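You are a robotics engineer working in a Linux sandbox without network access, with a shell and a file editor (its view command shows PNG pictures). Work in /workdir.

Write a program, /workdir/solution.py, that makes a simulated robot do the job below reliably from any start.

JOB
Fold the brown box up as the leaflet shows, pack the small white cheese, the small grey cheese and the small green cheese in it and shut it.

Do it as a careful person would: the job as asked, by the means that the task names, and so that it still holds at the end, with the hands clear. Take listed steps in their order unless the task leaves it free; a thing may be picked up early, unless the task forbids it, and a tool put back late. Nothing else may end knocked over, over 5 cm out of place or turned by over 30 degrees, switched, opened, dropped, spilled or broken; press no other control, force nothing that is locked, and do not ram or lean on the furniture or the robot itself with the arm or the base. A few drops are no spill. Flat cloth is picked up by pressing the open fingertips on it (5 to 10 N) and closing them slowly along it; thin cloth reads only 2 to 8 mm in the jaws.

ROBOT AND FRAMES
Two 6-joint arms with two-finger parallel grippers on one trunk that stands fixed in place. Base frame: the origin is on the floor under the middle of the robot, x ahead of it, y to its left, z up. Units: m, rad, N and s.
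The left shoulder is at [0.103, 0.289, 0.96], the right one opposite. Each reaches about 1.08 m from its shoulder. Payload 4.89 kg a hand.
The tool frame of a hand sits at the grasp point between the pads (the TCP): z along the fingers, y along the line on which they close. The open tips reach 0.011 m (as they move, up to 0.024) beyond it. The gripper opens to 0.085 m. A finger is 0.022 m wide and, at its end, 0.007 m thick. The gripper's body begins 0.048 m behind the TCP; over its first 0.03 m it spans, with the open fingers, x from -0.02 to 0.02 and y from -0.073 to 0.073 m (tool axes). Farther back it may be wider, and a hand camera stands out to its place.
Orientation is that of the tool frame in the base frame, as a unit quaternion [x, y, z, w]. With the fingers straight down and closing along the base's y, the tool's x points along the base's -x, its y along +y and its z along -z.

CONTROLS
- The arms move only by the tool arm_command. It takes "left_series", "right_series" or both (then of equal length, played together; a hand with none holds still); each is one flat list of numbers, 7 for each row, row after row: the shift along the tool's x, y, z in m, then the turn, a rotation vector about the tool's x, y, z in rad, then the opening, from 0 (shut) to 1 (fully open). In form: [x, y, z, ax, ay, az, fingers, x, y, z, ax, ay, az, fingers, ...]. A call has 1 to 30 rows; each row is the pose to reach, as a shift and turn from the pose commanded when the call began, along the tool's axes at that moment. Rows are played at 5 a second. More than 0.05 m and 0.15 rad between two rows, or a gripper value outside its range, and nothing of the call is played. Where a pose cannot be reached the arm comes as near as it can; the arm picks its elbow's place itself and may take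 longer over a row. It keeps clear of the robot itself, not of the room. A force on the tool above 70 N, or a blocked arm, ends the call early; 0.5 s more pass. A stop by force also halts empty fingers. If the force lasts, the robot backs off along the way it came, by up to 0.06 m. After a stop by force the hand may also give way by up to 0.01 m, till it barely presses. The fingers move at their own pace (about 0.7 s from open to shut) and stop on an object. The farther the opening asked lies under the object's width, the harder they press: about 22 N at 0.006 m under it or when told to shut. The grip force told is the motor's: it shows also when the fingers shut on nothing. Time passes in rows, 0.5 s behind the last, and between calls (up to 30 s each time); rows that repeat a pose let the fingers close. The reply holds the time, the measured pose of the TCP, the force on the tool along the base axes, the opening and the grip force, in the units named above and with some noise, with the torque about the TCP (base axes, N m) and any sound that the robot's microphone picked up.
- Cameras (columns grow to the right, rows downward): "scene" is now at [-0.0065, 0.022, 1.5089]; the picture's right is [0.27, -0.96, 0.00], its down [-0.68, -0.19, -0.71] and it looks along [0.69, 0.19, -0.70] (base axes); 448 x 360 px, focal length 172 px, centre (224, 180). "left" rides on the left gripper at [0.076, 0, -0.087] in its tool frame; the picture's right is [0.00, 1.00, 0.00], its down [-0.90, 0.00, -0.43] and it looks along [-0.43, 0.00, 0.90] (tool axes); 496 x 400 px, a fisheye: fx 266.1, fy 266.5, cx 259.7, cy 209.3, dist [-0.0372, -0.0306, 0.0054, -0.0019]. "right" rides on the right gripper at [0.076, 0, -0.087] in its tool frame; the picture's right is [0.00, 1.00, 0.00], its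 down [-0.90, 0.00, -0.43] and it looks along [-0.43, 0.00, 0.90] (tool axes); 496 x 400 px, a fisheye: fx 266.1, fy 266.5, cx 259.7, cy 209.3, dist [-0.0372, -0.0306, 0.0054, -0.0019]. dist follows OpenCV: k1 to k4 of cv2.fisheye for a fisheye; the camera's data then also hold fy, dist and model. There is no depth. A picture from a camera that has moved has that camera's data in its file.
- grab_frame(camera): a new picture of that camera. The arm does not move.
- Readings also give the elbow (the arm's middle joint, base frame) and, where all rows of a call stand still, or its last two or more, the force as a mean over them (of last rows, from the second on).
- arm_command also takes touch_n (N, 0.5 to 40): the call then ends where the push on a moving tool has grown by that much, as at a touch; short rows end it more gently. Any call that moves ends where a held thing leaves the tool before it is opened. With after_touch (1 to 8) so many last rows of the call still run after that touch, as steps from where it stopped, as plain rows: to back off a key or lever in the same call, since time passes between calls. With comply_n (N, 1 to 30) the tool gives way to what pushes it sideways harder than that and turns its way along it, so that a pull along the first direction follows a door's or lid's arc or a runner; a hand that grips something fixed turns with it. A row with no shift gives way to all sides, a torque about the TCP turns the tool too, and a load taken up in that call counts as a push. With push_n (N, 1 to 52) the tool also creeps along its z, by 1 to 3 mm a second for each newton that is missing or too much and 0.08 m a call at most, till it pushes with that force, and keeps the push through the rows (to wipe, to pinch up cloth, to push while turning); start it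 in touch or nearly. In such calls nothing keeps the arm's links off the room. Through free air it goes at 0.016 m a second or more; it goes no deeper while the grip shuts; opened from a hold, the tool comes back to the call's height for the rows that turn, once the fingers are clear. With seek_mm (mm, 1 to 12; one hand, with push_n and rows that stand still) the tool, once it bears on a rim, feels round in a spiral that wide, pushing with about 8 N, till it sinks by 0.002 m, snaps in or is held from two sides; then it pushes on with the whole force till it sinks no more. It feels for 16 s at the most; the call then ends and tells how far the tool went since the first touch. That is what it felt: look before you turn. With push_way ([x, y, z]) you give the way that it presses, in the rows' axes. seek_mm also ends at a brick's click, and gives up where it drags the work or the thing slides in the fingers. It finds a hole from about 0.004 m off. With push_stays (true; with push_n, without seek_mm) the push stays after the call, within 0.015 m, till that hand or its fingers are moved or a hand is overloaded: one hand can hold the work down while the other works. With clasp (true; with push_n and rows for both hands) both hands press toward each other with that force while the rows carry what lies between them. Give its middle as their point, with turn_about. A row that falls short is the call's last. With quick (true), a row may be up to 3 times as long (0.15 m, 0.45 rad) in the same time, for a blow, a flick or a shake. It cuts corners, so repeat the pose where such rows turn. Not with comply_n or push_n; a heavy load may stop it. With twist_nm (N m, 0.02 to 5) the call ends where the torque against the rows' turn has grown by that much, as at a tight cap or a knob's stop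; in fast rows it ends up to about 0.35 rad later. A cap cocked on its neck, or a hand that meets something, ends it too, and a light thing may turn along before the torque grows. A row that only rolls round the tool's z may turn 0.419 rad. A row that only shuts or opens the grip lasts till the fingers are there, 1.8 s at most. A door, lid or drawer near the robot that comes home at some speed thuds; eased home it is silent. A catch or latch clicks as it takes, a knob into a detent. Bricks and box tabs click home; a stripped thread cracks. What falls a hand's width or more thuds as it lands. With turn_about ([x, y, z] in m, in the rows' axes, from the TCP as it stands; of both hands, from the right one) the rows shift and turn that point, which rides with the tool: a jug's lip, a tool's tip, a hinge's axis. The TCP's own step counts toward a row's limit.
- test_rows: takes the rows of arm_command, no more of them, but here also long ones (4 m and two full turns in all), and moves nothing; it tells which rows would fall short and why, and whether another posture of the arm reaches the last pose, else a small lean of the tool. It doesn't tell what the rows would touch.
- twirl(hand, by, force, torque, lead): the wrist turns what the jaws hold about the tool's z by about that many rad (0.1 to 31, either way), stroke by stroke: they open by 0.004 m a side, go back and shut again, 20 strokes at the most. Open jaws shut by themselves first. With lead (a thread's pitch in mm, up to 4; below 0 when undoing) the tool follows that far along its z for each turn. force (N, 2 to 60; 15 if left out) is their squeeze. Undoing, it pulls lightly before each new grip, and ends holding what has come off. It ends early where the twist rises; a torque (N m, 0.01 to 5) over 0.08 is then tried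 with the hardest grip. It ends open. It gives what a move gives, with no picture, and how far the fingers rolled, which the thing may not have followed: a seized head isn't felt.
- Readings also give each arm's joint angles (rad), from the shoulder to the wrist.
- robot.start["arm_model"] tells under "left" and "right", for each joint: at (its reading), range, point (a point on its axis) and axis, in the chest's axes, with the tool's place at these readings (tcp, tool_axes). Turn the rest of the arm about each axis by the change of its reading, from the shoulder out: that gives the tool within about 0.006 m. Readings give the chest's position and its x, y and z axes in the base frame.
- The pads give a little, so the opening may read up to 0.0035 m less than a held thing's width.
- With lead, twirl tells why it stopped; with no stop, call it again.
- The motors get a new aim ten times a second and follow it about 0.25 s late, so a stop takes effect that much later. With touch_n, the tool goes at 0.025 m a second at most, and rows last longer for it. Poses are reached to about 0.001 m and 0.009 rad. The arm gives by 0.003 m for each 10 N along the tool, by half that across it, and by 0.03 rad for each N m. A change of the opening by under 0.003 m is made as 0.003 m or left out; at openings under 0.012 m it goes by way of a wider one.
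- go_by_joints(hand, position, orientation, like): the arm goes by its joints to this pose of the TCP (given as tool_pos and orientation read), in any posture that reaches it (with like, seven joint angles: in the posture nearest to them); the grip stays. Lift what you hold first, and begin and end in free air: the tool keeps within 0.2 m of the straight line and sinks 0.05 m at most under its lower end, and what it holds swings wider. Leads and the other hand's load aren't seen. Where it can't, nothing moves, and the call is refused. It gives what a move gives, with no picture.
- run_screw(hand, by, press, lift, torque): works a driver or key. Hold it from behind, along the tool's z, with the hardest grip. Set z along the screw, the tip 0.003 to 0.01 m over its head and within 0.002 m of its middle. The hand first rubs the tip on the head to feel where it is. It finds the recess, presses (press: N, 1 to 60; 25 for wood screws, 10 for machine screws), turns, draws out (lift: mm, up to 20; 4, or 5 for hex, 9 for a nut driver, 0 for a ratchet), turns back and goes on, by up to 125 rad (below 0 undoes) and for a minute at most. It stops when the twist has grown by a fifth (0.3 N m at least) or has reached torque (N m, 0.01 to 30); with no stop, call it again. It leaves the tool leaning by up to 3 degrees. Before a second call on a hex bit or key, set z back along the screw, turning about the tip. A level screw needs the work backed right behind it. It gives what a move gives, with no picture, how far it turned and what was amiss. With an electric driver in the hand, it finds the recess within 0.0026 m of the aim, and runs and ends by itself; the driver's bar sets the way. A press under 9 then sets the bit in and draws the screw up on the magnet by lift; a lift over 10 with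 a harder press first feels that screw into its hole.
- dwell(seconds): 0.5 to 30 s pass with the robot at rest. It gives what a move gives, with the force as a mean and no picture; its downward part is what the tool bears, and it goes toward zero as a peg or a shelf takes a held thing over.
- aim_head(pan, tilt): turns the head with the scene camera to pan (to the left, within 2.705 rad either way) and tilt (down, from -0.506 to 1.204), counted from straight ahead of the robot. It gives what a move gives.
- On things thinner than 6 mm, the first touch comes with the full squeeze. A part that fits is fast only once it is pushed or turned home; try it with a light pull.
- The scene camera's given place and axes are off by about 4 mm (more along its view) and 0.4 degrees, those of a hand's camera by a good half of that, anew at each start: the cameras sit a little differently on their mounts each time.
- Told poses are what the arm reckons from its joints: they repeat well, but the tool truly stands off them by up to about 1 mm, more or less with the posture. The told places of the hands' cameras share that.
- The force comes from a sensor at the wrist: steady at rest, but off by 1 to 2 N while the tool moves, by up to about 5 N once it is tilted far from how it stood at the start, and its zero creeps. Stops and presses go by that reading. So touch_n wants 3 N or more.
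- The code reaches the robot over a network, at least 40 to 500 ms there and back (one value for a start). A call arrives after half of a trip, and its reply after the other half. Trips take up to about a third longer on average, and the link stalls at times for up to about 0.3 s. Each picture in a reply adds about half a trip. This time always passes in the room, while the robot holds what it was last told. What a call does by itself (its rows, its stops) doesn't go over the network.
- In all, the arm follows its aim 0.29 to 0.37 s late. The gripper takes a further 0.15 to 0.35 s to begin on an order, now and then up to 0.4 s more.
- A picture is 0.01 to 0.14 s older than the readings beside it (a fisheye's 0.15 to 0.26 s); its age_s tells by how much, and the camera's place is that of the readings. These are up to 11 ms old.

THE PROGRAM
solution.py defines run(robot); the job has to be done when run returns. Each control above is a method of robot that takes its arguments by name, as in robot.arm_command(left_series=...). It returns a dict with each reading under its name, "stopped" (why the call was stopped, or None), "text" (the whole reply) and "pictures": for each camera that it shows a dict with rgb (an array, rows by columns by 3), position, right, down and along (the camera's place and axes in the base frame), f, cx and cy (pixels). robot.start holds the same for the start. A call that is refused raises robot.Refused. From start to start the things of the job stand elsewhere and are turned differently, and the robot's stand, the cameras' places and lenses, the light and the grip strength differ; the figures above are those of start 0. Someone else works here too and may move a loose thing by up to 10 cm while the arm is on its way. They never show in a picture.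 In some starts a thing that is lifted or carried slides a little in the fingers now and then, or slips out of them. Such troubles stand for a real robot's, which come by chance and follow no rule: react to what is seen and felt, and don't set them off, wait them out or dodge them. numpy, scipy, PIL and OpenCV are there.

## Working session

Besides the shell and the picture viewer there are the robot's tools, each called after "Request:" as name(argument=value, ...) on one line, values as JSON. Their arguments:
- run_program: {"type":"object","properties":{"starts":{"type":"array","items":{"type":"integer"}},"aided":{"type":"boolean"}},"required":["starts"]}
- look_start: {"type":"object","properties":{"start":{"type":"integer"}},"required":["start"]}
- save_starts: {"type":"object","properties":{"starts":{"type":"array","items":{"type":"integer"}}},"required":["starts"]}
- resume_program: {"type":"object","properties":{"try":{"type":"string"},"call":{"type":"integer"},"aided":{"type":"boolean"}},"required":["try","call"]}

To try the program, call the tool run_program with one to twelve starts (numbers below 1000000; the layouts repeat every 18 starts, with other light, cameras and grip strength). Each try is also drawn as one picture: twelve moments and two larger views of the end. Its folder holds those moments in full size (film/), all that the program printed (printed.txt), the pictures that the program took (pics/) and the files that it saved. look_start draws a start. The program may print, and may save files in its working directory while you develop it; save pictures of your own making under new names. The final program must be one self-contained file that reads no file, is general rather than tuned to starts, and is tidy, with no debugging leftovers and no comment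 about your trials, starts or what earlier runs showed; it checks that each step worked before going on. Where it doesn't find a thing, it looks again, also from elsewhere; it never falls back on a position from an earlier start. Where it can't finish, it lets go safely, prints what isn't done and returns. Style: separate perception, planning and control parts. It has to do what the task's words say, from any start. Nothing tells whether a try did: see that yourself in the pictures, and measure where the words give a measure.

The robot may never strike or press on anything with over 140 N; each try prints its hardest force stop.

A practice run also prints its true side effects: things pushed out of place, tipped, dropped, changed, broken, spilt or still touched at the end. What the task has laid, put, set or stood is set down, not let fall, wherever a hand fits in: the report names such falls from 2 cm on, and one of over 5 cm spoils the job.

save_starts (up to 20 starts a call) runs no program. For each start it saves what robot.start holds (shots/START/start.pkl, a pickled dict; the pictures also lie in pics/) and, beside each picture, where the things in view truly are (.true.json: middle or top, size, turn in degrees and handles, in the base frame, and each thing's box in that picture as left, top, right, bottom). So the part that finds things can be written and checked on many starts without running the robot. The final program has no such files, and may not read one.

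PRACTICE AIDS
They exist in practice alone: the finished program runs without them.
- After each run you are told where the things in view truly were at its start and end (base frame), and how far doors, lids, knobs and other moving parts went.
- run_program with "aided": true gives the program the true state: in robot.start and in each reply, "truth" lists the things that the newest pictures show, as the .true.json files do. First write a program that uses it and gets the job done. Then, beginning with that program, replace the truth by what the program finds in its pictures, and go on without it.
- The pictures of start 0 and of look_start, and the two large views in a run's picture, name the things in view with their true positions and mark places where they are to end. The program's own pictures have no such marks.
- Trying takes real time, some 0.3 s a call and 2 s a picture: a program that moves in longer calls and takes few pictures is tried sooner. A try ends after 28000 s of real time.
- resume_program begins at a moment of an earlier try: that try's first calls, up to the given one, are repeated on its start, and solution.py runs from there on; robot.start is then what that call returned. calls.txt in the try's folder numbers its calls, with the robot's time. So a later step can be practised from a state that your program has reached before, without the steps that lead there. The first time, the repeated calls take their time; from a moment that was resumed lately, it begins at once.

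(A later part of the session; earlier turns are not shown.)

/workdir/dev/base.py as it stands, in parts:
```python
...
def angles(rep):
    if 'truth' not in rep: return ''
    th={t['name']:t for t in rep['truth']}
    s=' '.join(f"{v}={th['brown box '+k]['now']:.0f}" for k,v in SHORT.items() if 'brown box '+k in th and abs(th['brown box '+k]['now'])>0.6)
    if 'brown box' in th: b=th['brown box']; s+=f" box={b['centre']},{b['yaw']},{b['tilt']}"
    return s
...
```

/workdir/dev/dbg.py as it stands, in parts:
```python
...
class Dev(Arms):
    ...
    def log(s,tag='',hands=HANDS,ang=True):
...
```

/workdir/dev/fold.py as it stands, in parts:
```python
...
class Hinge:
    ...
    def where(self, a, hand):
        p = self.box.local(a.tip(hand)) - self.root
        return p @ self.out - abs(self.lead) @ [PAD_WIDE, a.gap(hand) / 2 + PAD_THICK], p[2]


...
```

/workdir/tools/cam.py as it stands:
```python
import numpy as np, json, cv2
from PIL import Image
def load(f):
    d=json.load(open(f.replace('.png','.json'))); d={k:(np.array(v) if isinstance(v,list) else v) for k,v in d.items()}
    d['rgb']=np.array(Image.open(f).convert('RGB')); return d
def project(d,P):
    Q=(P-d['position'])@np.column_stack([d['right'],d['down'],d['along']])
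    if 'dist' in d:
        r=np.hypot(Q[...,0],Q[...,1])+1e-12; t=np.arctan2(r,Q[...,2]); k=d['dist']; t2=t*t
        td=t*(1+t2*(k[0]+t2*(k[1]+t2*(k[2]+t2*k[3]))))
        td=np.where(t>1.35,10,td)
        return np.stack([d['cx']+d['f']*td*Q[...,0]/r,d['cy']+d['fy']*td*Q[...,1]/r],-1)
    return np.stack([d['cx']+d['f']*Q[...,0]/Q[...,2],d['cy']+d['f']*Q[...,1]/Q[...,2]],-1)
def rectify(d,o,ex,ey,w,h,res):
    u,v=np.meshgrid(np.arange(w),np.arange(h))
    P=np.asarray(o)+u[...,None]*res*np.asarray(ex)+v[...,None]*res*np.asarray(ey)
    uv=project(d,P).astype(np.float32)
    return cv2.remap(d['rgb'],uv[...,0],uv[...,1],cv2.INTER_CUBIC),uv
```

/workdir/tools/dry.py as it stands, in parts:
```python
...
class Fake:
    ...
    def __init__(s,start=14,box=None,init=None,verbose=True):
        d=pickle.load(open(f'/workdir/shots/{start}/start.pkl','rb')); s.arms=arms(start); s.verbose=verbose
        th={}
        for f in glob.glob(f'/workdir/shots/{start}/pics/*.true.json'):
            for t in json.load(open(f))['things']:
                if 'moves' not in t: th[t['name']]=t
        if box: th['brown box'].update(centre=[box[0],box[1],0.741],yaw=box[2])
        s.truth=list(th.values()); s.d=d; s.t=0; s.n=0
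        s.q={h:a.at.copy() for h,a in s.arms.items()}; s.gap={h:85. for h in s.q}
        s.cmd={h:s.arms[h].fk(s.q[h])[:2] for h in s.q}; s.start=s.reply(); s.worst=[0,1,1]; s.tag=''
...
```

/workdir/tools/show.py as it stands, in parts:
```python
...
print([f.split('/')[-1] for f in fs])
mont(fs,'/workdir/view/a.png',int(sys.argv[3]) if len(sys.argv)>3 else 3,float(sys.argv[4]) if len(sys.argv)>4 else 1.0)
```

Request:
run_program(starts=[8], aided=true)

```text
start 8: the program ran to its end; ended at 23 s after 12 calls; force stops 0; side effects: none; picture: runs/035_start8/film.png
truly, at the start (base frame, m): brown box middle [0.849, -0.238, 0.741], turned 13.0 degrees; small white cheese middle [0.877, 0.202, 0.749], turned -86.0 degrees; brown box inside top [0.849, -0.236, 0.743], turned 13.0 degrees; small grey cheese middle [0.998, 0.025, 0.749], turned 175.0 degrees; small green cheese middle [0.991, 0.115, 0.749], turned -33.0 degrees; brown box lid flap middle [0.779, 0.058, 0.741], turned to 0.0 degrees (shut 90.0, open 0.0); brown box left side middle [0.741, -0.263, 0.741], turned to 0.0 degrees (shut 90.0, open 0.0); brown box left back ear middle [0.717, -0.161, 0.741], turned to 0.0 degrees (shut 90.0, open 0.0); brown box left front ear middle [0.766, -0.368, 0.741], turned to -0.0 degrees (shut 90.0, open 0.0); brown box left lid wing middle [0.702, -0.056, 0.741], turned to 0.0 degrees (shut 90.0, open 0.0); brown box lid middle [0.801, -0.036, 0.741], turned to 0.0 degrees (shut 90.0, open 0.0); brown box back wall middle [0.825, -0.134, 0.741], turned to -0.0 degrees (shut 90.0, open 0.0); brown box front wall middle [0.874, -0.341, 0.741], turned to -0.0 degrees (shut 90.0, open 0.0); brown box wall top middle [0.88, -0.368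, 0.741], turned to -0.0 degrees (shut 90.0, open 0.0); brown box right lid wing middle [0.899, -0.01, 0.741], turned to 0.0 degrees (shut 90.0, open 0.0); brown box inner wall middle [0.886, -0.395, 0.741], turned to 0.0 degrees (shut 90.0, open 0.0)
truly, at the end (base frame, m): brown box middle [0.804, -0.247, 0.741], turned 17.0 degrees; small white cheese middle [0.877, 0.202, 0.749], turned -86.0 degrees; brown box inside top [0.803, -0.245, 0.743], turned 17.0 degrees; small grey cheese middle [0.998, 0.025, 0.749], turned 175.0 degrees; small green cheese middle [0.991, 0.115, 0.749], turned -33.0 degrees; brown box back wall middle [0.773, -0.145, 0.742], turned to 0.0 degrees (shut 90.0, open 0.0); brown box left back ear middle [0.667, -0.177, 0.742], turned to 0.2 degrees (shut 90.0, open 0.0); brown box left side middle [0.697, -0.279, 0.742], turned to 0.1 degrees (shut 90.0, open 0.0); brown box right back ear middle [0.88, -0.114, 0.742], turned to 0.2 degrees (shut 90.0, open 0.0); brown box right side middle [0.91, -0.215, 0.742], turned to 0.2 degrees (shut 90.0, open 0.0); brown box lid middle [0.744, -0.048, 0.742], turned to -0.0 degrees (shut 90.0, open 0.0); brown box front wall middle [0.834, -0.348, 0.742], turned to 0.0 degrees (shut 90.0, open 0.0); brown box left lid wing middle [0.647, -0.074, 0.742], turned to 0.0 degrees (shut 90.0, open 0.0); brown box left front ear middle [0.728, -0.381, 0.742], turned to -0.0 degrees (shut 90.0, open 0.0); brown box wall top middle [0.842, -0.375, 0.742], turned to 0.0 degrees (shut 90.0, open 0.0); brown box right lid wing middle [0.84, -0.016, 0.742], turned to 0.1 degrees (shut 90.0, open 0.0)
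truly, parts that move: brown box lid flap turns from 90 (shut) to 0 (open) degrees: 0 at the start, 0 to 0 on the way, 0 at the end; brown box left side turns from 90 (shut) to 0 (open) degrees: 0 at the start, 0 to 0.1 on the way, 0.1 at the end; brown box left back ear turns from 90 (shut) to 0 (open) degrees: 0 at the start, 0 to 0.2 on the way, 0.2 at the end; brown box left front ear turns from 90 (shut) to 0 (open) degrees: -0 at the start, -0 to -0 on the way, -0 at the end; brown box left lid wing turns from 90 (shut) to 0 (open) degrees: 0 at the start, 0 to 0 on the way, 0 at the end; brown box lid turns from 90 (shut) to 0 (open) degrees: 0 at the start, 0 to 0 on the way, -0 at the end; brown box back wall turns from 90 (shut) to 0 (open) degrees: -0 at the start, -0 to -0 on the way, 0 at the end; brown box front wall turns from 90 (shut) to 0 (open) degrees: -0 at the start, -0 to -0 on the way, 0 at the end
6.9 touch |R(-0.5 55.6 3.0) e(0.0 0.0 0.0) F(-0.5 -0.1 1.6) g85/0 |  B(0 -0 1) 0,0
7.9 press |R(-0.4 55.2 2.9) e(-0.4 0.2 1.9) F(-0.2 1.0 4.6) g85/1 |  B(0 -0 1) 0,0
   centre [ 0.837 -0.184] 13.0 tool [ 0.837 -0.184]
10.2 drag |R(78.4 56.5 2.9) e(0.2 -0.4 1.7) F(-0.9 0.5 4.6) g86/1 |  B(37 -1 1) 1,0
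   centre [ 0.8   -0.194] 14.0 tool [ 0.76 -0.2 ]
13.0 roll -45 |R(78.5 56.1 2.9) e(0.2 -0.9 1.7) F(-0.9 -0.9 6.1) g86/1 |  B(37 0 1) 2,0
   centre [ 0.799 -0.193] 15.0 tool [ 0.76  -0.201]
15.8 roll 0 |R(78.5 56.6 2.7) e(0.3 -0.3 1.7) F(-1.5 0.1 5.7) g85/1 |  B(41 2 1) 2,0
   centre [ 0.795 -0.192] 15.0 tool [ 0.76 -0.2 ]
18.6 roll 45 |R(78.7 56.3 2.7) e(0.4 -0.6 1.7) F(-0.5 -0.1 5.7) g85/1 |  B(46 2 1) 3,0
   centre [ 0.789 -0.193] 16.0 tool [ 0.76  -0.201]
20.8 roll 77 |R(78.7 56.2 2.8) e(0.5 -0.7 1.8) F(0.5 -1.1 6.0) g85/1 |  B(46 1 1) 4,0
   centre [ 0.788 -0.194] 17.0 tool [ 0.76  -0.201]
   centre [ 0.788 -0.194] 17.0 tool [ 0.759 -0.2  ]
```

```bash
cd /workdir && python3 - <<'E'
import sys,glob,json; sys.path.insert(0,'tools')
from cam import *
T={'white':[],'grey':[],'green':[]}
for s in range(18):
  for c in ('left','right'):
    f=f'shots/{s}/pics/000_{c}.png'; d=load(f)
    for t in json.load(open(f.replace('.png','.true.json')))['things']:
        if 'cheese' not in t['name']: continue
        p=np.array([*t['centre'][:2],0.758]); v=p-d['position']
        if np.hypot(*v[:2])>0.30: continue
        im,uv=rectify(d,p+[0.05,0.05,0],[0,-1,0],[-1,0,0],100,100,0.001)
        yy,xx=np.mgrid[:100,:100]; r=np.hypot(xx-50,yy-50); L=np.log(im+4.)
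        i=np.median(L[r<20],0); o=np.median(L[(r>40)&(r<50)],0); e=i-o
        k=t['name'].split()[1]
        im=np.ascontiguousarray(im); cv2.putText(im,f'{s}{c[0]}',(2,12),0,0.4,(255,0,0),1)
        T[k].append(im); print(k,s,c,'dL %.2f dRB %.2f dRG %.2f'%(e[1],e[0]-e[2],e[0]-e[1]),'sd %.2f'%L[r<20][:,1].std(),np.exp(o).round())
n=max(map(len,T.values()))
Image.fromarray(np.vstack([np.hstack(v+[v[0]*0]*(n-len(v))) for v in T.values()])).save('view/a.png')
E
```

```text
white 1 left dL 0.13 dRB 0.00 dRG -0.02 sd 0.02 [219. 191. 155.]
white 2 left dL 0.25 dRB 0.00 dRG -0.00 sd 0.06 [186. 167. 132.]
green 2 left dL -0.14 dRB 0.21 dRG -0.09 sd 0.10 [179. 158. 123.]
white 3 left dL 0.21 dRB 0.01 dRG -0.01 sd 0.07 [194. 168. 137.]
grey 5 left dL -0.34 dRB -0.11 dRG -0.03 sd 0.07 [188. 165. 139.]
white 6 left dL 0.22 dRB -0.01 dRG -0.02 sd 0.03 [173. 155. 121.]
white 7 left dL 0.06 dRB -0.11 dRG -0.06 sd 0.02 [259. 243. 198.]
grey 7 left dL -0.10 dRB -0.09 dRG -0.02 sd 0.28 [187. 166. 139.]
green 7 left dL -0.18 dRB 0.23 dRG -0.10 sd 0.08 [250. 220. 178.]
green 9 left dL -0.17 dRB 0.21 dRG -0.09 sd 0.08 [228. 204. 169.]
white 12 left dL 0.19 dRB 0.00 dRG -0.01 sd 0.02 [179. 154. 121.]
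grey 12 left dL -0.35 dRB -0.11 dRG -0.04 sd 0.08 [188. 164. 130.]
white 13 left dL 0.10 dRB -0.13 dRG -0.09 sd 0.01 [256. 226. 187.]
grey 14 left dL -0.39 dRB -0.11 dRG -0.04 sd 0.10 [222. 200. 161.]
white 15 left dL 0.15 dRB 0.01 dRG -0.01 sd 0.02 [190. 174. 143.]
white 17 left dL 0.16 dRB -0.03 dRG -0.04 sd 0.02 [190. 166. 134.]
grey 17 left dL -0.31 dRB -0.12 dRG -0.05 sd 0.08 [183. 158. 128.]
green 17 left dL -0.19 dRB 0.22 dRG -0.08 sd 0.09 [198. 175. 141.]
```

View /workdir/view/a.png

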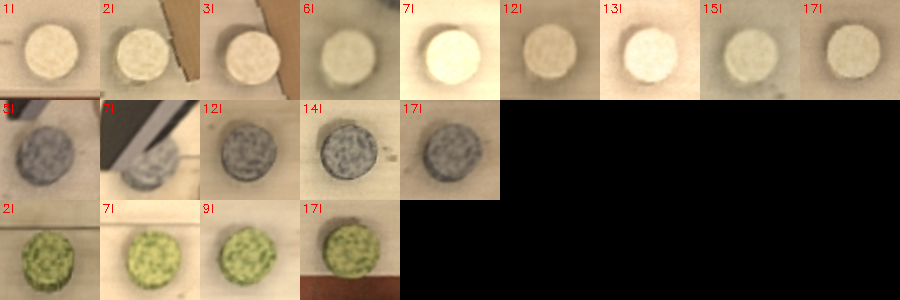

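```bash
mkdir -p /workdir/src && cd /workdir/src && cat > 1_geometry.py <<'E'
"""Fold a roll-end carton from its flat blank, pack three cheeses in it and shut it.

One hand holds the card down while the other folds. Card springs back, so each crease is bent past its final
angle. The hand cameras find the box anew after every fold and check that the fold has stayed.

Lengths in a Frame are millimetres, in the base frame metres; angles are degrees unless they are headings.
"""
import re

import cv2
import numpy as np
from scipy.optimize import least_squares
from scipy.spatial.transform import Rotation as Rot

# ---------------------------------------------------------------- geometry

TABLE = 0.740
HANDS = ('left', 'right')
ARM_BASES = {'left': np.array([0.06, 0.42]), 'right': np.array([0.06, -0.42])}
PAD_WIDE, PAD_THICK, OPEN = 11.0, 7.0, 85.0
CHEESES = ('white', 'grey', 'green')
CHEESE_RADIUS, CHEESE_HEIGHT = 27.0, 18.0

CARD, SKIN = 3.0, 1.5
SIDE_CREASE, SIDE_EDGE = 86.5, 134.7
FRONT_CREASE, TOP_CREASE, INNER_CREASE, FRONT_END = -81.5, -131.0, -138.0, -187.5
BACK_CREASE, LID_CREASE, FLAP_CREASE, LID_END = 82.0, 131.0, 283.3, 323.7
WING_CREASE, WING_EDGE = 82.0, 123.4
NEAR, FAR = 1, -1
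NAMES = {NEAR: 'near', FAR: 'far'}
TO_ROBOT, TO_LID, TO_FRONT = (1, 0, 0), (0, 1, 0), (0, -1, 0)


class Trouble(Exception):
    """A step did not work."""


def unit(v):
    v = np.asarray(v, float)
    return v / np.linalg.norm(v)


def cos(degrees):
    return np.cos(np.radians(degrees))


def sin(degrees):
    return np.sin(np.radians(degrees))


def ray(degrees):
    return np.stack([cos(degrees), sin(degrees)], -1)


def lean(x=0.0, y=0.0):
    """Direction from the fingertips to a hand that leans so many degrees toward +X and +Y."""
    return unit([sin(x) * cos(y), sin(y) * cos(x), cos(x) * cos(y)])


def tool_axes(z, x):
    z, x = unit(z), np.asarray(x, float)
    x = unit(x - z * (x @ z))
    return np.column_stack([x, np.cross(z, x), z])


def tip_reach(gap):
    """How far the fingertips stand beyond the TCP at this opening."""
    return np.sqrt(57.5 ** 2 - (gap / 2 - 5.7) ** 2) - 33.0


def mesh(reach, pitch):
    """Square grid of (X, Y) round the origin; columns run along X."""
    steps = np.arange(-round(reach / pitch), round(reach / pitch) + 1) * float(pitch)
    return np.stack(np.meshgrid(steps, steps), -1)


def raised(points, height):
    points = np.asarray(points, float)
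    return np.concatenate([points, np.full(points.shape[:-1] + (1,), float(height))], -1)


class Frame:
    """Millimetre frame on the table: Y along the heading (to the lid), X across it (to the robot), Z up."""

    def __init__(self, x, y, heading, mirrored=None):
        self.x, self.y, self.heading = x, y, heading
        self.mirrored = np.sin(heading) > 0 if mirrored is None else mirrored
        self.front, self.rear = HANDS[::-1] if self.mirrored else HANDS
        along = np.array([np.cos(heading), np.sin(heading), 0.0])
        across = np.array([along[1], -along[0], 0.0]) * (-1 if self.mirrored else 1)
        self.axes = np.column_stack([across, along, [0, 0, 1.0]])
        self.origin = np.array([x, y, TABLE])

    def world(self, points):
        return self.origin + np.asarray(points, float) @ self.axes.T * 1e-3

    def local(self, points):
        return (np.asarray(points, float) - self.origin) @ self.axes * 1e3

    def moved(self, X, Y, turn):
        """This frame shifted, and turned from its X toward its Y."""
        x, y, _ = self.world([X, Y, 0])
        return Frame(x, y, self.heading + np.radians(-turn if self.mirrored else turn), self.mirrored)

    def turn_to(self, other):
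        return (other.heading - self.heading + np.pi) % (2 * np.pi) - np.pi

    def pose(self, point, body=(0, 0, 1), camera=TO_ROBOT, gap=0.0, at=(0, 0)):
        """Tool pose (TCP, axes, opening) that puts a spot of the fingertips' plane (at: tool x, y) on a point."""
        axes = tool_axes(-np.asarray(body, float), camera)
        tcp = np.asarray(point, float) - axes @ [at[0], at[1], tip_reach(gap)]
        return self.world(tcp), tool_axes(self.axes @ axes[:, 2], self.axes @ axes[:, 0]), gap


def frame_at(place):
    """Frame at a place on the table with its X straight back toward the robot."""
    return Frame(place[0], place[1], -np.pi / 2)


def blank_panels():
    """Every panel of the flat blank: its parent, a point of its crease, the way out from it, and its outline."""
    def band(*rows):
        return [(s * half, Y) for half, Y in rows for s in (1, -1)]

    panels = {
        'base': (None, (0, 0), (0, 1), band((SIDE_CREASE, FRONT_CREASE), (SIDE_CREASE, BACK_CREASE))),
        'front wall': ('base', (0, FRONT_CREASE), (0, -1), band((86.5, FRONT_CREASE), (86.5, TOP_CREASE))),
        'wall top': ('front wall', (0, TOP_CREASE), (0, -1), band((84, TOP_CREASE), (84, INNER_CREASE))),
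        'inner wall': ('wall top', (0, INNER_CREASE), (0, -1), band((83, INNER_CREASE), (80.5, -185))),
        'back wall': ('base', (0, BACK_CREASE), (0, 1), band((86.5, BACK_CREASE), (86.5, LID_CREASE))),
        'lid': ('back wall', (0, LID_CREASE), (0, 1), band((WING_CREASE, LID_CREASE), (WING_CREASE, FLAP_CREASE))),
        'flap': ('lid', (0, FLAP_CREASE), (0, 1), band((75, FLAP_CREASE), (64, LID_END)))}
    for s, name in NAMES.items():
        def half(*points):
            return [(s * X, Y) for X, Y in points]

        side = f'{name} side'
        panels[side] = ('base', (s * SIDE_CREASE, 0), (s, 0),
                        half((SIDE_CREASE, -79), (SIDE_EDGE, -79), (SIDE_EDGE, 79), (SIDE_CREASE, 79)))
        for end, which, tip in ((-1, 'front', 138), (1, 'back', 133)):
            panels[f'{name} {which} ear'] = (side, (0, end * 79), (0, end), half(
                (88.5, end * 79), (133, end * 79), (133, end * (tip - 18)), (123, end * tip), (88.5, end * tip)))
        panels[f'{name} wing'] = ('lid', (s * WING_CREASE, 0), (s, 0), half(
            (WING_CREASE, 137), (98, 143), (107, 153), (116, 168), (WING_EDGE, 182), (WING_EDGE, 261),
            (WING_CREASE, 277)))
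        panels[f'{name} tab'] = ('inner wall', (0, -185), (0, -1),
                                 half((31, -185), (63, -185), (63, FRONT_END), (31, FRONT_END)))
    return panels


PANELS = blank_panels()


def panel_corners(angles):
    """Corners of both faces of every panel, in the box's frame, with the creases bent by these angles."""
    placed, corners = {None: (np.eye(3), np.zeros(3))}, {}
    for name, (parent, root, out, outline) in PANELS.items():
        turn, shift = placed[parent]
        crease = np.array([*root, SKIN])
        bend = Rot.from_rotvec(np.radians(angles.get(name, 0)) * np.array([out[1], -out[0], 0])).as_matrix()
        placed[name] = turn, shift = turn @ bend, turn @ (crease - bend @ crease) + shift
        corners[name] = np.vstack([raised(outline, 0), raised(outline, CARD)]) @ turn.T + shift
    return corners

E
cat > 2_perception.py <<'E'

# ---------------------------------------------------------------- perception

# For each cheese: the mix of log colours in which it stands out, and by how much at the least.
CHEESE_CHANNELS = {'white': ((0, 0.3, 0.7), 0.10), 'grey': ((-1.5, 0, 1), 0.16), 'green': ((-1, 2, -1), 0.2)}
MOUNT_SLACK = np.array([2.3e-3] * 3 + [4e-3] * 3)


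class View:
    """One picture of a hand camera. mount corrects the camera's told place and axes."""

    def __init__(self, hand, picture, mount, table=None):
        self.hand, self.picture, self.mount, self.table = hand, picture, mount, table
        told = np.column_stack([picture[key] for key in ('right', 'down', 'along')])
        self.axes = Rot.from_matrix(told).as_matrix()
        self.log_rgb = np.log(cv2.GaussianBlur(picture['rgb'].astype(np.float32), (0, 0), 0.7) + 4)

    @property
    def place(self):
        return np.array(self.picture['position']) + self.axes @ self.mount[:3]

    def pixels(self, points):
        seen = (points - self.place) @ self.axes @ Rot.from_rotvec(self.mount[3:]).as_matrix()
        off_axis = np.hypot(seen[..., 0], seen[..., 1]) + 1e-12
        angle = np.arctan2(off_axis, seen[..., 2])
        bent = angle * np.polyval([*self.picture['dist'][::-1], 1], angle ** 2)
        scale = np.where(angle < 1.0, bent, 9) / off_axis
        return seen[..., :2] * scale[..., None] * [self.picture['f'], self.picture['fy']] + [
            self.picture['cx'], self.picture['cy']]

    def colours(self, points):
        """Log colours at points in space; NaN outside the picture."""
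        spots = self.pixels(points).astype(np.float32).reshape(len(points), -1, 2)
        found = cv2.remap(self.log_rgb, spots, None, cv2.INTER_LINEAR, borderValue=(np.nan,) * 3)
        return found.reshape(points.shape)

    def wood(self):
        """Log colour of the bare table top."""
        places = raised(mesh(0.35, 0.01) + self.place[:2], TABLE)
        seen = self.colours(places)[self.table.holds(places, 15) & (places[..., 0] < self.table.front + 0.33)]
        seen = seen[seen[:, 1] > np.nanpercentile(seen[:, 1], 85) - 0.7]
        brown = seen[:, 0] - seen[:, 2]
        return np.median(seen[brown < np.percentile(brown, 15) + 0.14], axis=0)

    def cardness(self, places):
        """What hides places on the table: 1 for card, -1 for nothing, NaN where that cannot be told."""
        colours = self.colours(places) - self.wood()
        brown = colours[..., 0] - colours[..., 2]
        hand = (colours[..., 1] < -0.85) & (brown < 0.2)
        return np.where(self.table.holds(places, 4) & ~hand, np.clip(brown / 0.16 - 1, -1, 1), np.nan)


class Table:
    """The table top's front, left and right edges, found where the dark floor ends."""

    def __init__(self, views):
        across = np.arange(-0.15, 0.15, 0.005)
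        self.front = max(self.edge(view, [(x, view.place[1]) for x in np.arange(0.8, 0.45, -0.002)], across, (0, 1))
                         for view in views)
        self.left, self.right = (
            self.edge(view, [(self.front + 0.09, y) for y in view.place[1] + way * np.arange(0, 0.45, 0.002)],
                      across / 3, (1, 0)) for view, way in zip(views, (1, -1)))

    @staticmethod
    def edge(view, line, offsets, sideways):
        """The coordinate along a line at which the picture turns dark, or the last one seen if it does not."""
        line = np.array(line)
        strip = view.colours(raised(line[:, None] + offsets[:, None] * sideways, TABLE))[..., 1]
        seen = np.isfinite(strip).mean(axis=1) > 0.6
        line, bright = line[seen], np.nanpercentile(strip[seen], 60, axis=1)
        drops = [bright[k - 12:k].mean() - bright[k:k + 12].mean() for k in range(12, len(bright) - 11)]
        best = np.argmax(drops)
        return line[best + 12 if drops[best] > 0.5 else -1] @ sideways[::-1]

    def holds(self, places, margin):
        x, y, margin = places[..., 0], places[..., 1], margin * 1e-3
        return (x > self.front + margin) & (y < self.left - margin) & (y > self.right + margin)


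def cast(view, box, points):
    """Where points (in the box's frame) appear on the table as the camera sees them."""
    eye = box.local(view.place)
    return eye[:2] + (points[..., :2] - eye[:2]) * eye[2] / np.maximum(eye[2] - points[..., 2:], 20)


def silhouette(view, box, corners, reach, pitch):
    """The cells of mesh(reach, pitch) that the box hides."""
    half = round(reach / pitch)
    mask = np.zeros((2 * half + 1,) * 2, np.uint8)
    for points in corners.values():
        cells = np.round((cast(view, box, points) / pitch + half) * 16).astype(np.int32)
        cv2.fillConvexPoly(mask, cv2.convexHull(cells), 1, shift=4)
    return mask.astype(np.float32)


def search_box(views, guess, angles, reach, swing):
    """The pose round a guess at which the box's silhouette covers the most card."""
    size, pitch, best = 372, 4, (-np.inf, guess)
    maps = [np.nan_to_num(view.cardness(guess.world(raised(mesh(size + reach, pitch), 0)))).astype(np.float32)
            for view in views]
    corners = panel_corners(angles)
    for turn in np.arange(-swing, swing + 1, 2.0):
        spin = Rot.from_euler('z', turn, degrees=True).as_matrix()
        turned = {name: points @ spin.T for name, points in corners.items()}
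        scores = sum(cv2.matchTemplate(card, silhouette(view, guess, turned, size, pitch), cv2.TM_CCORR)
                     for view, card in zip(views, maps))
        if scores.max() > best[0]:
            best = scores.max(), guess.moved(*mesh(reach, pitch).reshape(-1, 2)[scores.argmax()], turn)
    return best[1]


def outline(view, box, corners, panels):
    """Points of some panels that lie on the box's silhouette, and the silhouette's outward normals there."""
    hulls = {name: points[cv2.convexHull(cast(view, box, points).astype(np.float32), returnPoints=False)[:, 0]]
             for name, points in corners.items()}
    points, normals = [], []
    for name in panels:
        for a, b in zip(hulls[name], np.roll(hulls[name], -1, axis=0)):
            run = cast(view, box, b) - cast(view, box, a)
            length = np.linalg.norm(run)
            for along in np.arange(3, length - 2, 4.0):
                points.append(a + (b - a) * along / length)
                normals.append([run[1] / length, -run[0] / length])
    points, normals = np.array(points), np.array(normals)
    probes = cast(view, box, points) + np.array([0.7, 3, 7])[:, None, None] * normals
    free = np.ones(len(points), bool)
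    for hull in hulls.values():
        hull = cast(view, box, hull)
        runs, offsets = np.roll(hull, -1, axis=0) - hull, probes[..., None, :] - hull
        free &= ~(runs[:, 0] * offsets[..., 1] > runs[:, 1] * offsets[..., 0]).all(axis=-1).any(axis=0)
    return points[free], normals[free]


def edge_marks(view, box, corners, panels, span):
    """Outline points paired with the card edges seen near them: point, pixel, and mm outward per pixel."""
    points, normals = outline(view, box, corners, panels)
    feet, offsets = cast(view, box, points), np.arange(-span - 3, span + 3.1, 0.5)
    card = view.cardness(box.world(raised(feet[:, None] + offsets[:, None] * normals[:, None], 0)))
    windows = np.lib.stride_tricks.sliding_window_view(card, 13, axis=1)
    steps = windows[..., :6].mean(axis=-1) - windows[..., 7:].mean(axis=-1)
    visible = np.isfinite(steps[:, steps.shape[1] // 2])
    steps = np.nan_to_num(steps)
    peaks = steps.argmax(axis=1)
    weights = np.maximum(steps - 0.7 * steps.max(axis=1, keepdims=True), 0) + 1e-9
    weights *= abs(np.arange(steps.shape[1]) - peaks[:, None]) <= 6
    edges = feet + (weights @ offsets[6:-6] / weights.sum(axis=1))[:, None] * normals
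    found = visible & (steps.max(axis=1) > 0.6)
    pixel, outward, onward = (view.pixels(box.world(raised(edges + shift, 0)))[found]
                              for shift in (0, normals, normals[:, ::-1] * [1, -1]))
    scale = np.linalg.inv(np.stack([outward - pixel, onward - pixel], -1))[:, 0]
    return (points[found], pixel, scale), visible.sum()


def fit_box(views, box, angles, panels, calibrate=False):
    """Refine the box's pose on the edges of the given panels. None if too few of them are where they belong.

    With calibrate the cameras' mounts are fitted too, which takes views from differently turned hands.
    """
    corners = panel_corners(angles)
    mounts = list({view.hand: view.mount for view in views}.values()) if calibrate else []
    for span in (12, 6, 3):
        marks, visible = zip(*(edge_marks(view, box, corners, panels, span) for view in views))

        def misses(values):
            for mount, slack in zip(mounts, values[3:].reshape(-1, 6)):
                mount[:] = slack * MOUNT_SLACK
            pose = box.moved(*values[:3])
            return np.concatenate([((view.pixels(pose.world(points)) - pixel) * scale).sum(axis=1)
                                   for view, (points, pixel, scale) in zip(views, marks)])

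        def costs(values):
            miss = misses(values)
            return np.concatenate([miss / np.sqrt(1 + (miss / (span / 3)) ** 2), values[:3] * 0.05, values[3:] * 2])

        values = least_squares(costs, np.concatenate([np.zeros(3), *(m / MOUNT_SLACK for m in mounts)])).x
        agreed = (abs(misses(values)) < 2.5).sum()
        box = box.moved(*values[:3])
    return box if agreed > max(40, 0.5 * sum(visible)) else None


def crease_angle(views, box, angles, name, trials):
    """The one of the trial angles of a crease that explains the pictures best."""
    reach, pitch = 372, 2
    maps = [np.nan_to_num(view.cardness(box.world(raised(mesh(reach, pitch), 0)))) for view in views]

    def covered(angle):
        corners = panel_corners({**angles, name: angle})
        return sum((card * silhouette(view, box, corners, reach, pitch)).sum() for view, card in zip(views, maps))

    return max(trials, key=covered)


def rim_scores(view, kind, centres, top):
    """How clearly a cheese's rim shows round each of the centres: about 1 for a cheese, 0 for none."""
    channel, least = CHEESE_CHANNELS[kind]
    ways = ray(np.arange(0, 360, 18.0)) * 1e-3
    inner, outer = (view.colours(raised(centres[:, None] + radius * ways, top)) @ channel
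                    for radius in (CHEESE_RADIUS - 3, CHEESE_RADIUS + 3))
    return np.nan_to_num(np.tanh((inner - outer) / least), nan=-0.3).mean(axis=1)


def looks_like(view, kind, centre, top):
    patch = view.colours(raised(centre + mesh(0.014, 0.002), top)).reshape(-1, 3) - view.wood()
    red, green, blue = patch.mean(axis=0)
    greenness = 2 * green - red - blue
    if not patch[:, 1].std() < 0.2:
        return False
    if kind == 'green':
        return greenness > 0.18 and green > -0.9
    if kind == 'grey':
        return greenness < 0.15 and -0.3 < red - blue < 0.03 and -0.95 < green < -0.13
    return greenness < 0.18 and -0.22 < red - blue < 0.13 and green > -0.25


def find_cheese(view, kind, near, reach):
    """Where a cheese lies within reach (mm) of a place, or None."""
    top = TABLE + (CHEESE_HEIGHT + SKIN) * 1e-3
    centres = (near + mesh(reach, 4) * 1e-3).reshape(-1, 2)
    centres = centres[view.table.holds(centres, 0)]
    scores = np.concatenate([rim_scores(view, kind, part, top) for part in np.array_split(centres, 4)])
    for index in np.argsort(-scores)[:30]:
        if scores[index] < 0.4:
            break
        close = (centres[index] + mesh(6, 0.5) * 1e-3).reshape(-1, 2)
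        fine = rim_scores(view, kind, close, top)
        centre = np.average(close, axis=0, weights=np.maximum(fine - fine.max() + 0.08, 0))
        if fine.max() > 0.6 and looks_like(view, kind, centre, top):
            return centre
    return None

E
cd /workdir; cat > tools/ptest.py <<'E'
import sys,pickle,json,glob,time,numpy as np
exec(open('/workdir/src/1_geometry.py').read()+open('/workdir/src/2_perception.py').read())
def truth(s):
    th={}
    for f in glob.glob(f'/workdir/shots/{s}/pics/*.true.json'):
        for t in json.load(open(f))['things']: th[t['name']]=t
    return th
if __name__=='__main__':
  for s in map(int,sys.argv[1:]) if len(sys.argv)>1 else range(18):
    d=pickle.load(open(f'/workdir/shots/{s}/start.pkl','rb')); th=truth(s); t0=time.time()
    V=[View(h,d['pictures'][h],np.zeros(6)) for h in HANDS]
    T=Table(V)
    for v in V: v.table=T
    b=th['brown box']; tb=Frame(*b['centre'][:2],np.radians(b['yaw']+90))
    g=search_box(V,frame_at((0.8,-0.1)),{},300,180); g=Frame(g.x,g.y,g.heading); f=fit_box(V,g,{},list(PANELS))
    e=lambda q:None if q is None else (np.round(tb.local(q.origin)[:2],1).tolist(),round(np.degrees(tb.turn_to(q)),1))
    out=f'{s} table {T.front:.3f} {T.left:.3f} {T.right:.3f} rough {e(g)} fit {e(f)} '
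    for k in CHEESES:
        c=np.array(th[f'small {k} cheese']['centre'][:2])
        r=[find_cheese(v,k,np.array([0.85,0.1]),400) for v in V]
        out+=f' {k}:'+','.join('-' if q is None else f'{np.linalg.norm(q-c)*1e3:.0f}' for q in r)
    print(out,f'{time.time()-t0:.1f}s')
E
python3 tools/ptest.py
```

```text
0 table 0.624 0.549 -0.535 rough ([0.4, 2.2], np.float64(0.0)) fit None  white:5,8 grey:14,24 green:19,- 2.0s
1 table 0.632 0.550 -0.583 rough ([-2.7, 3.3], np.float64(1.0)) fit ([-0.6, 3.1], np.float64(0.1))  white:2,5 grey:12,24 green:10,21 1.9s
2 table 0.640 0.399 -0.749 rough ([-3.8, -1.9], np.float64(0.0)) fit None  white:10,3 grey:17,15 green:13,16 1.9s
3 table 0.582 0.501 -0.553 rough ([3.3, 4.3], np.float64(2.0)) fit ([1.1, 3.4], np.float64(0.3))  white:8,7 grey:-,22 green:-,- 2.1s
4 table 0.586 0.551 -0.569 rough ([-3.0, 3.4], np.float64(0.0)) fit ([-0.2, -0.0], np.float64(0.8))  white:3,1 grey:13,- green:9,12 2.1s
5 table 0.634 0.454 -0.747 rough ([0.1, 1.0], np.float64(0.0)) fit ([0.2, 0.3], np.float64(0.4))  white:5,421 grey:10,18 green:-,- 1.9s
6 table 0.580 0.452 -0.658 rough ([0.2, 4.0], np.float64(1.0)) fit None  white:9,12 grey:-,25 green:-,- 2.1s
7 table 0.632 0.498 -0.605 rough ([0.3, 2.2], np.float64(0.0)) fit ([3.0, 0.2], np.float64(0.5))  white:6,6 grey:-,- green:11,17 2.2s
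8 table 0.636 0.404 -0.704 rough ([-2.5, -2.6], np.float64(1.0)) fit ([-2.2, 1.6], np.float64(0.2))  white:4,402 grey:17,- green:13,- 2.0s
9 table 0.586 0.502 -0.654 rough ([2.2, -0.5], np.float64(0.0)) fit None  white:88,13 grey:-,- green:8,18 2.2s
10 table 0.580 0.553 -0.636 rough ([-4.2, 6.9], np.float64(-1.0)) fit ([0.8, 5.3], np.float64(-0.0))  white:3,279 grey:9,23 green:11,18 2.1s
11 table 0.578 0.399 -0.655 rough ([1.4, 1.7], np.float64(0.0)) fit ([3.6, 0.4], np.float64(0.1))  white:11,10 grey:-,21 green:30,21 2.1s
12 table 0.588 0.403 -0.839 rough ([0.9, 4.0], np.float64(1.0)) fit ([0.3, 2.6], np.float64(0.5))  white:3,4 grey:5,18 green:10,16 2.0s
13 table 0.580 0.350 -0.777 rough ([4.0, 3.0], np.float64(0.0)) fit ([1.6, -1.1], np.float64(0.2))  white:5,4 grey:-,16 green:14,18 2.0s
14 table 0.588 0.497 -0.688 rough ([-0.8, 3.0], np.float64(-1.0)) fit ([0.8, 1.9], np.float64(-0.4))  white:6,16 grey:4,- green:-,24 2.2s
15 table 0.578 0.400 -0.629 rough ([0.2, 4.0], np.float64(-1.0)) fit None  white:6,5 grey:16,- green:22,- 2.0s
16 table 0.590 0.453 -0.788 rough ([-0.7, 3.1], np.float64(-1.0)) fit ([-0.4, 1.4], np.float64(-0.0))  white:3,7 grey:16,19 green:-,20 2.0s
17 table 0.594 0.348 -0.833 rough ([0.9, 5.0], np.float64(0.0)) fit ([-4.4, 0.5], np.float64(0.0))  white:3,483 grey:4,11 green:1,10 2.0s
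```

```bash
cd /workdir && ls -la . src dev tools && cat mk
```

```text
.:
total 68
drwxr-xr-x 10 agent agent  4096 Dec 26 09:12 .
drwxr-xr-x 22 root  root   4096 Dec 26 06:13 ..
drwxr-xr-x  2 agent agent  4096 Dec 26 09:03 dev
-rwxr-xr-x  1 agent agent   115 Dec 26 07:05 mk
drwxr-xr-x  2 agent agent  4096 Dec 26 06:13 pics
drwxr-xr-x 36 agent agent  4096 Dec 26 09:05 runs
drwxr-xr-x 20 agent agent  4096 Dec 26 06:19 shots
-rw-r--r--  1 agent agent 17480 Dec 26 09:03 solution.py
drwxr-xr-x  2 agent agent  4096 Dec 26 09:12 src
drwxr-xr-x  3 agent agent  4096 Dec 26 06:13 start0
drwxr-xr-x  2 agent agent  4096 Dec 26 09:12 tools
drwxr-xr-x  2 agent agent  4096 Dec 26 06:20 view

dev:
total 84
drwxr-xr-x  2 agent agent 4096 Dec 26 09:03 .
drwxr-xr-x 10 agent agent 4096 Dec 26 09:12 ..
-rw-r--r--  1 agent agent 4120 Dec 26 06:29 base.py
-rw-r--r--  1 agent agent 5651 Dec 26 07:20 core.py
-rw-r--r--  1 agent agent 2598 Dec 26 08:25 dbg.py
-rw-r--r--  1 agent agent 1341 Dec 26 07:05 e1.py
-rw-r--r--  1 agent agent  628 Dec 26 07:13 e2.py
-rw-r--r--  1 agent agent 1524 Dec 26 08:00 e3.py
-rw-r--r--  1 agent agent 1438 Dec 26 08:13 e4.py
-rw-r--r--  1 agent agent 3556 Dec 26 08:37 e5.py
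-rw-r--r--  1 agent agent 2877 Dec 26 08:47 e6.py
-rw-r--r--  1 agent agent 2020 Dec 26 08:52 e7.py
-rw-r--r--  1 agent agent 1054 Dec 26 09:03 e8.py
-rw-r--r--  1 agent agent 8177 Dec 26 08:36 fold.py
-rw-r--r--  1 agent agent  811 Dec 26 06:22 t1.py
-rw-r--r--  1 agent agent 1085 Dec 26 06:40 t2.py
-rw-r--r--  1 agent agent  857 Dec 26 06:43 t3.py
-rw-r--r--  1 agent agent 1354 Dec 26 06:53 t4.py

src:
total 28
drwxr-xr-x  2 agent agent  4096 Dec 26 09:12 .
drwxr-xr-x 10 agent agent  4096 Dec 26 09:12 ..
-rw-r--r--  1 agent agent  6847 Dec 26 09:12 1_geometry.py
-rw-r--r--  1 agent agent 11743 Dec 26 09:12 2_perception.py

tools:
total 48
drwxr-xr-x  2 agent agent 4096 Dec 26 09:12 .
drwxr-xr-x 10 agent agent 4096 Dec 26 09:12 ..
-rw-r--r--  1 agent agent  991 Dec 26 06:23 cam.py
-rw-r--r--  1 agent agent 5032 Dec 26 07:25 dry.py
-rw-r--r--  1 agent agent 1443 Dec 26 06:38 kin.py
-rw-r--r--  1 agent agent  519 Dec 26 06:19 list_truth.py
-rw-r--r--  1 agent agent 1040 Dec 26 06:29 mont.py
-rw-r--r--  1 agent agent  854 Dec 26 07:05 probe.py
-rw-r--r--  1 agent agent 1262 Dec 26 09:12 ptest.py
-rw-r--r--  1 agent agent  457 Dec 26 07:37 show.py
-rw-r--r--  1 agent agent  707 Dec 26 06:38 top.py
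#!/bin/bash
# build an experiment: mk file [more files]
cd /workdir; cat dev/core.py dev/dbg.py "$@" > solution.py
```

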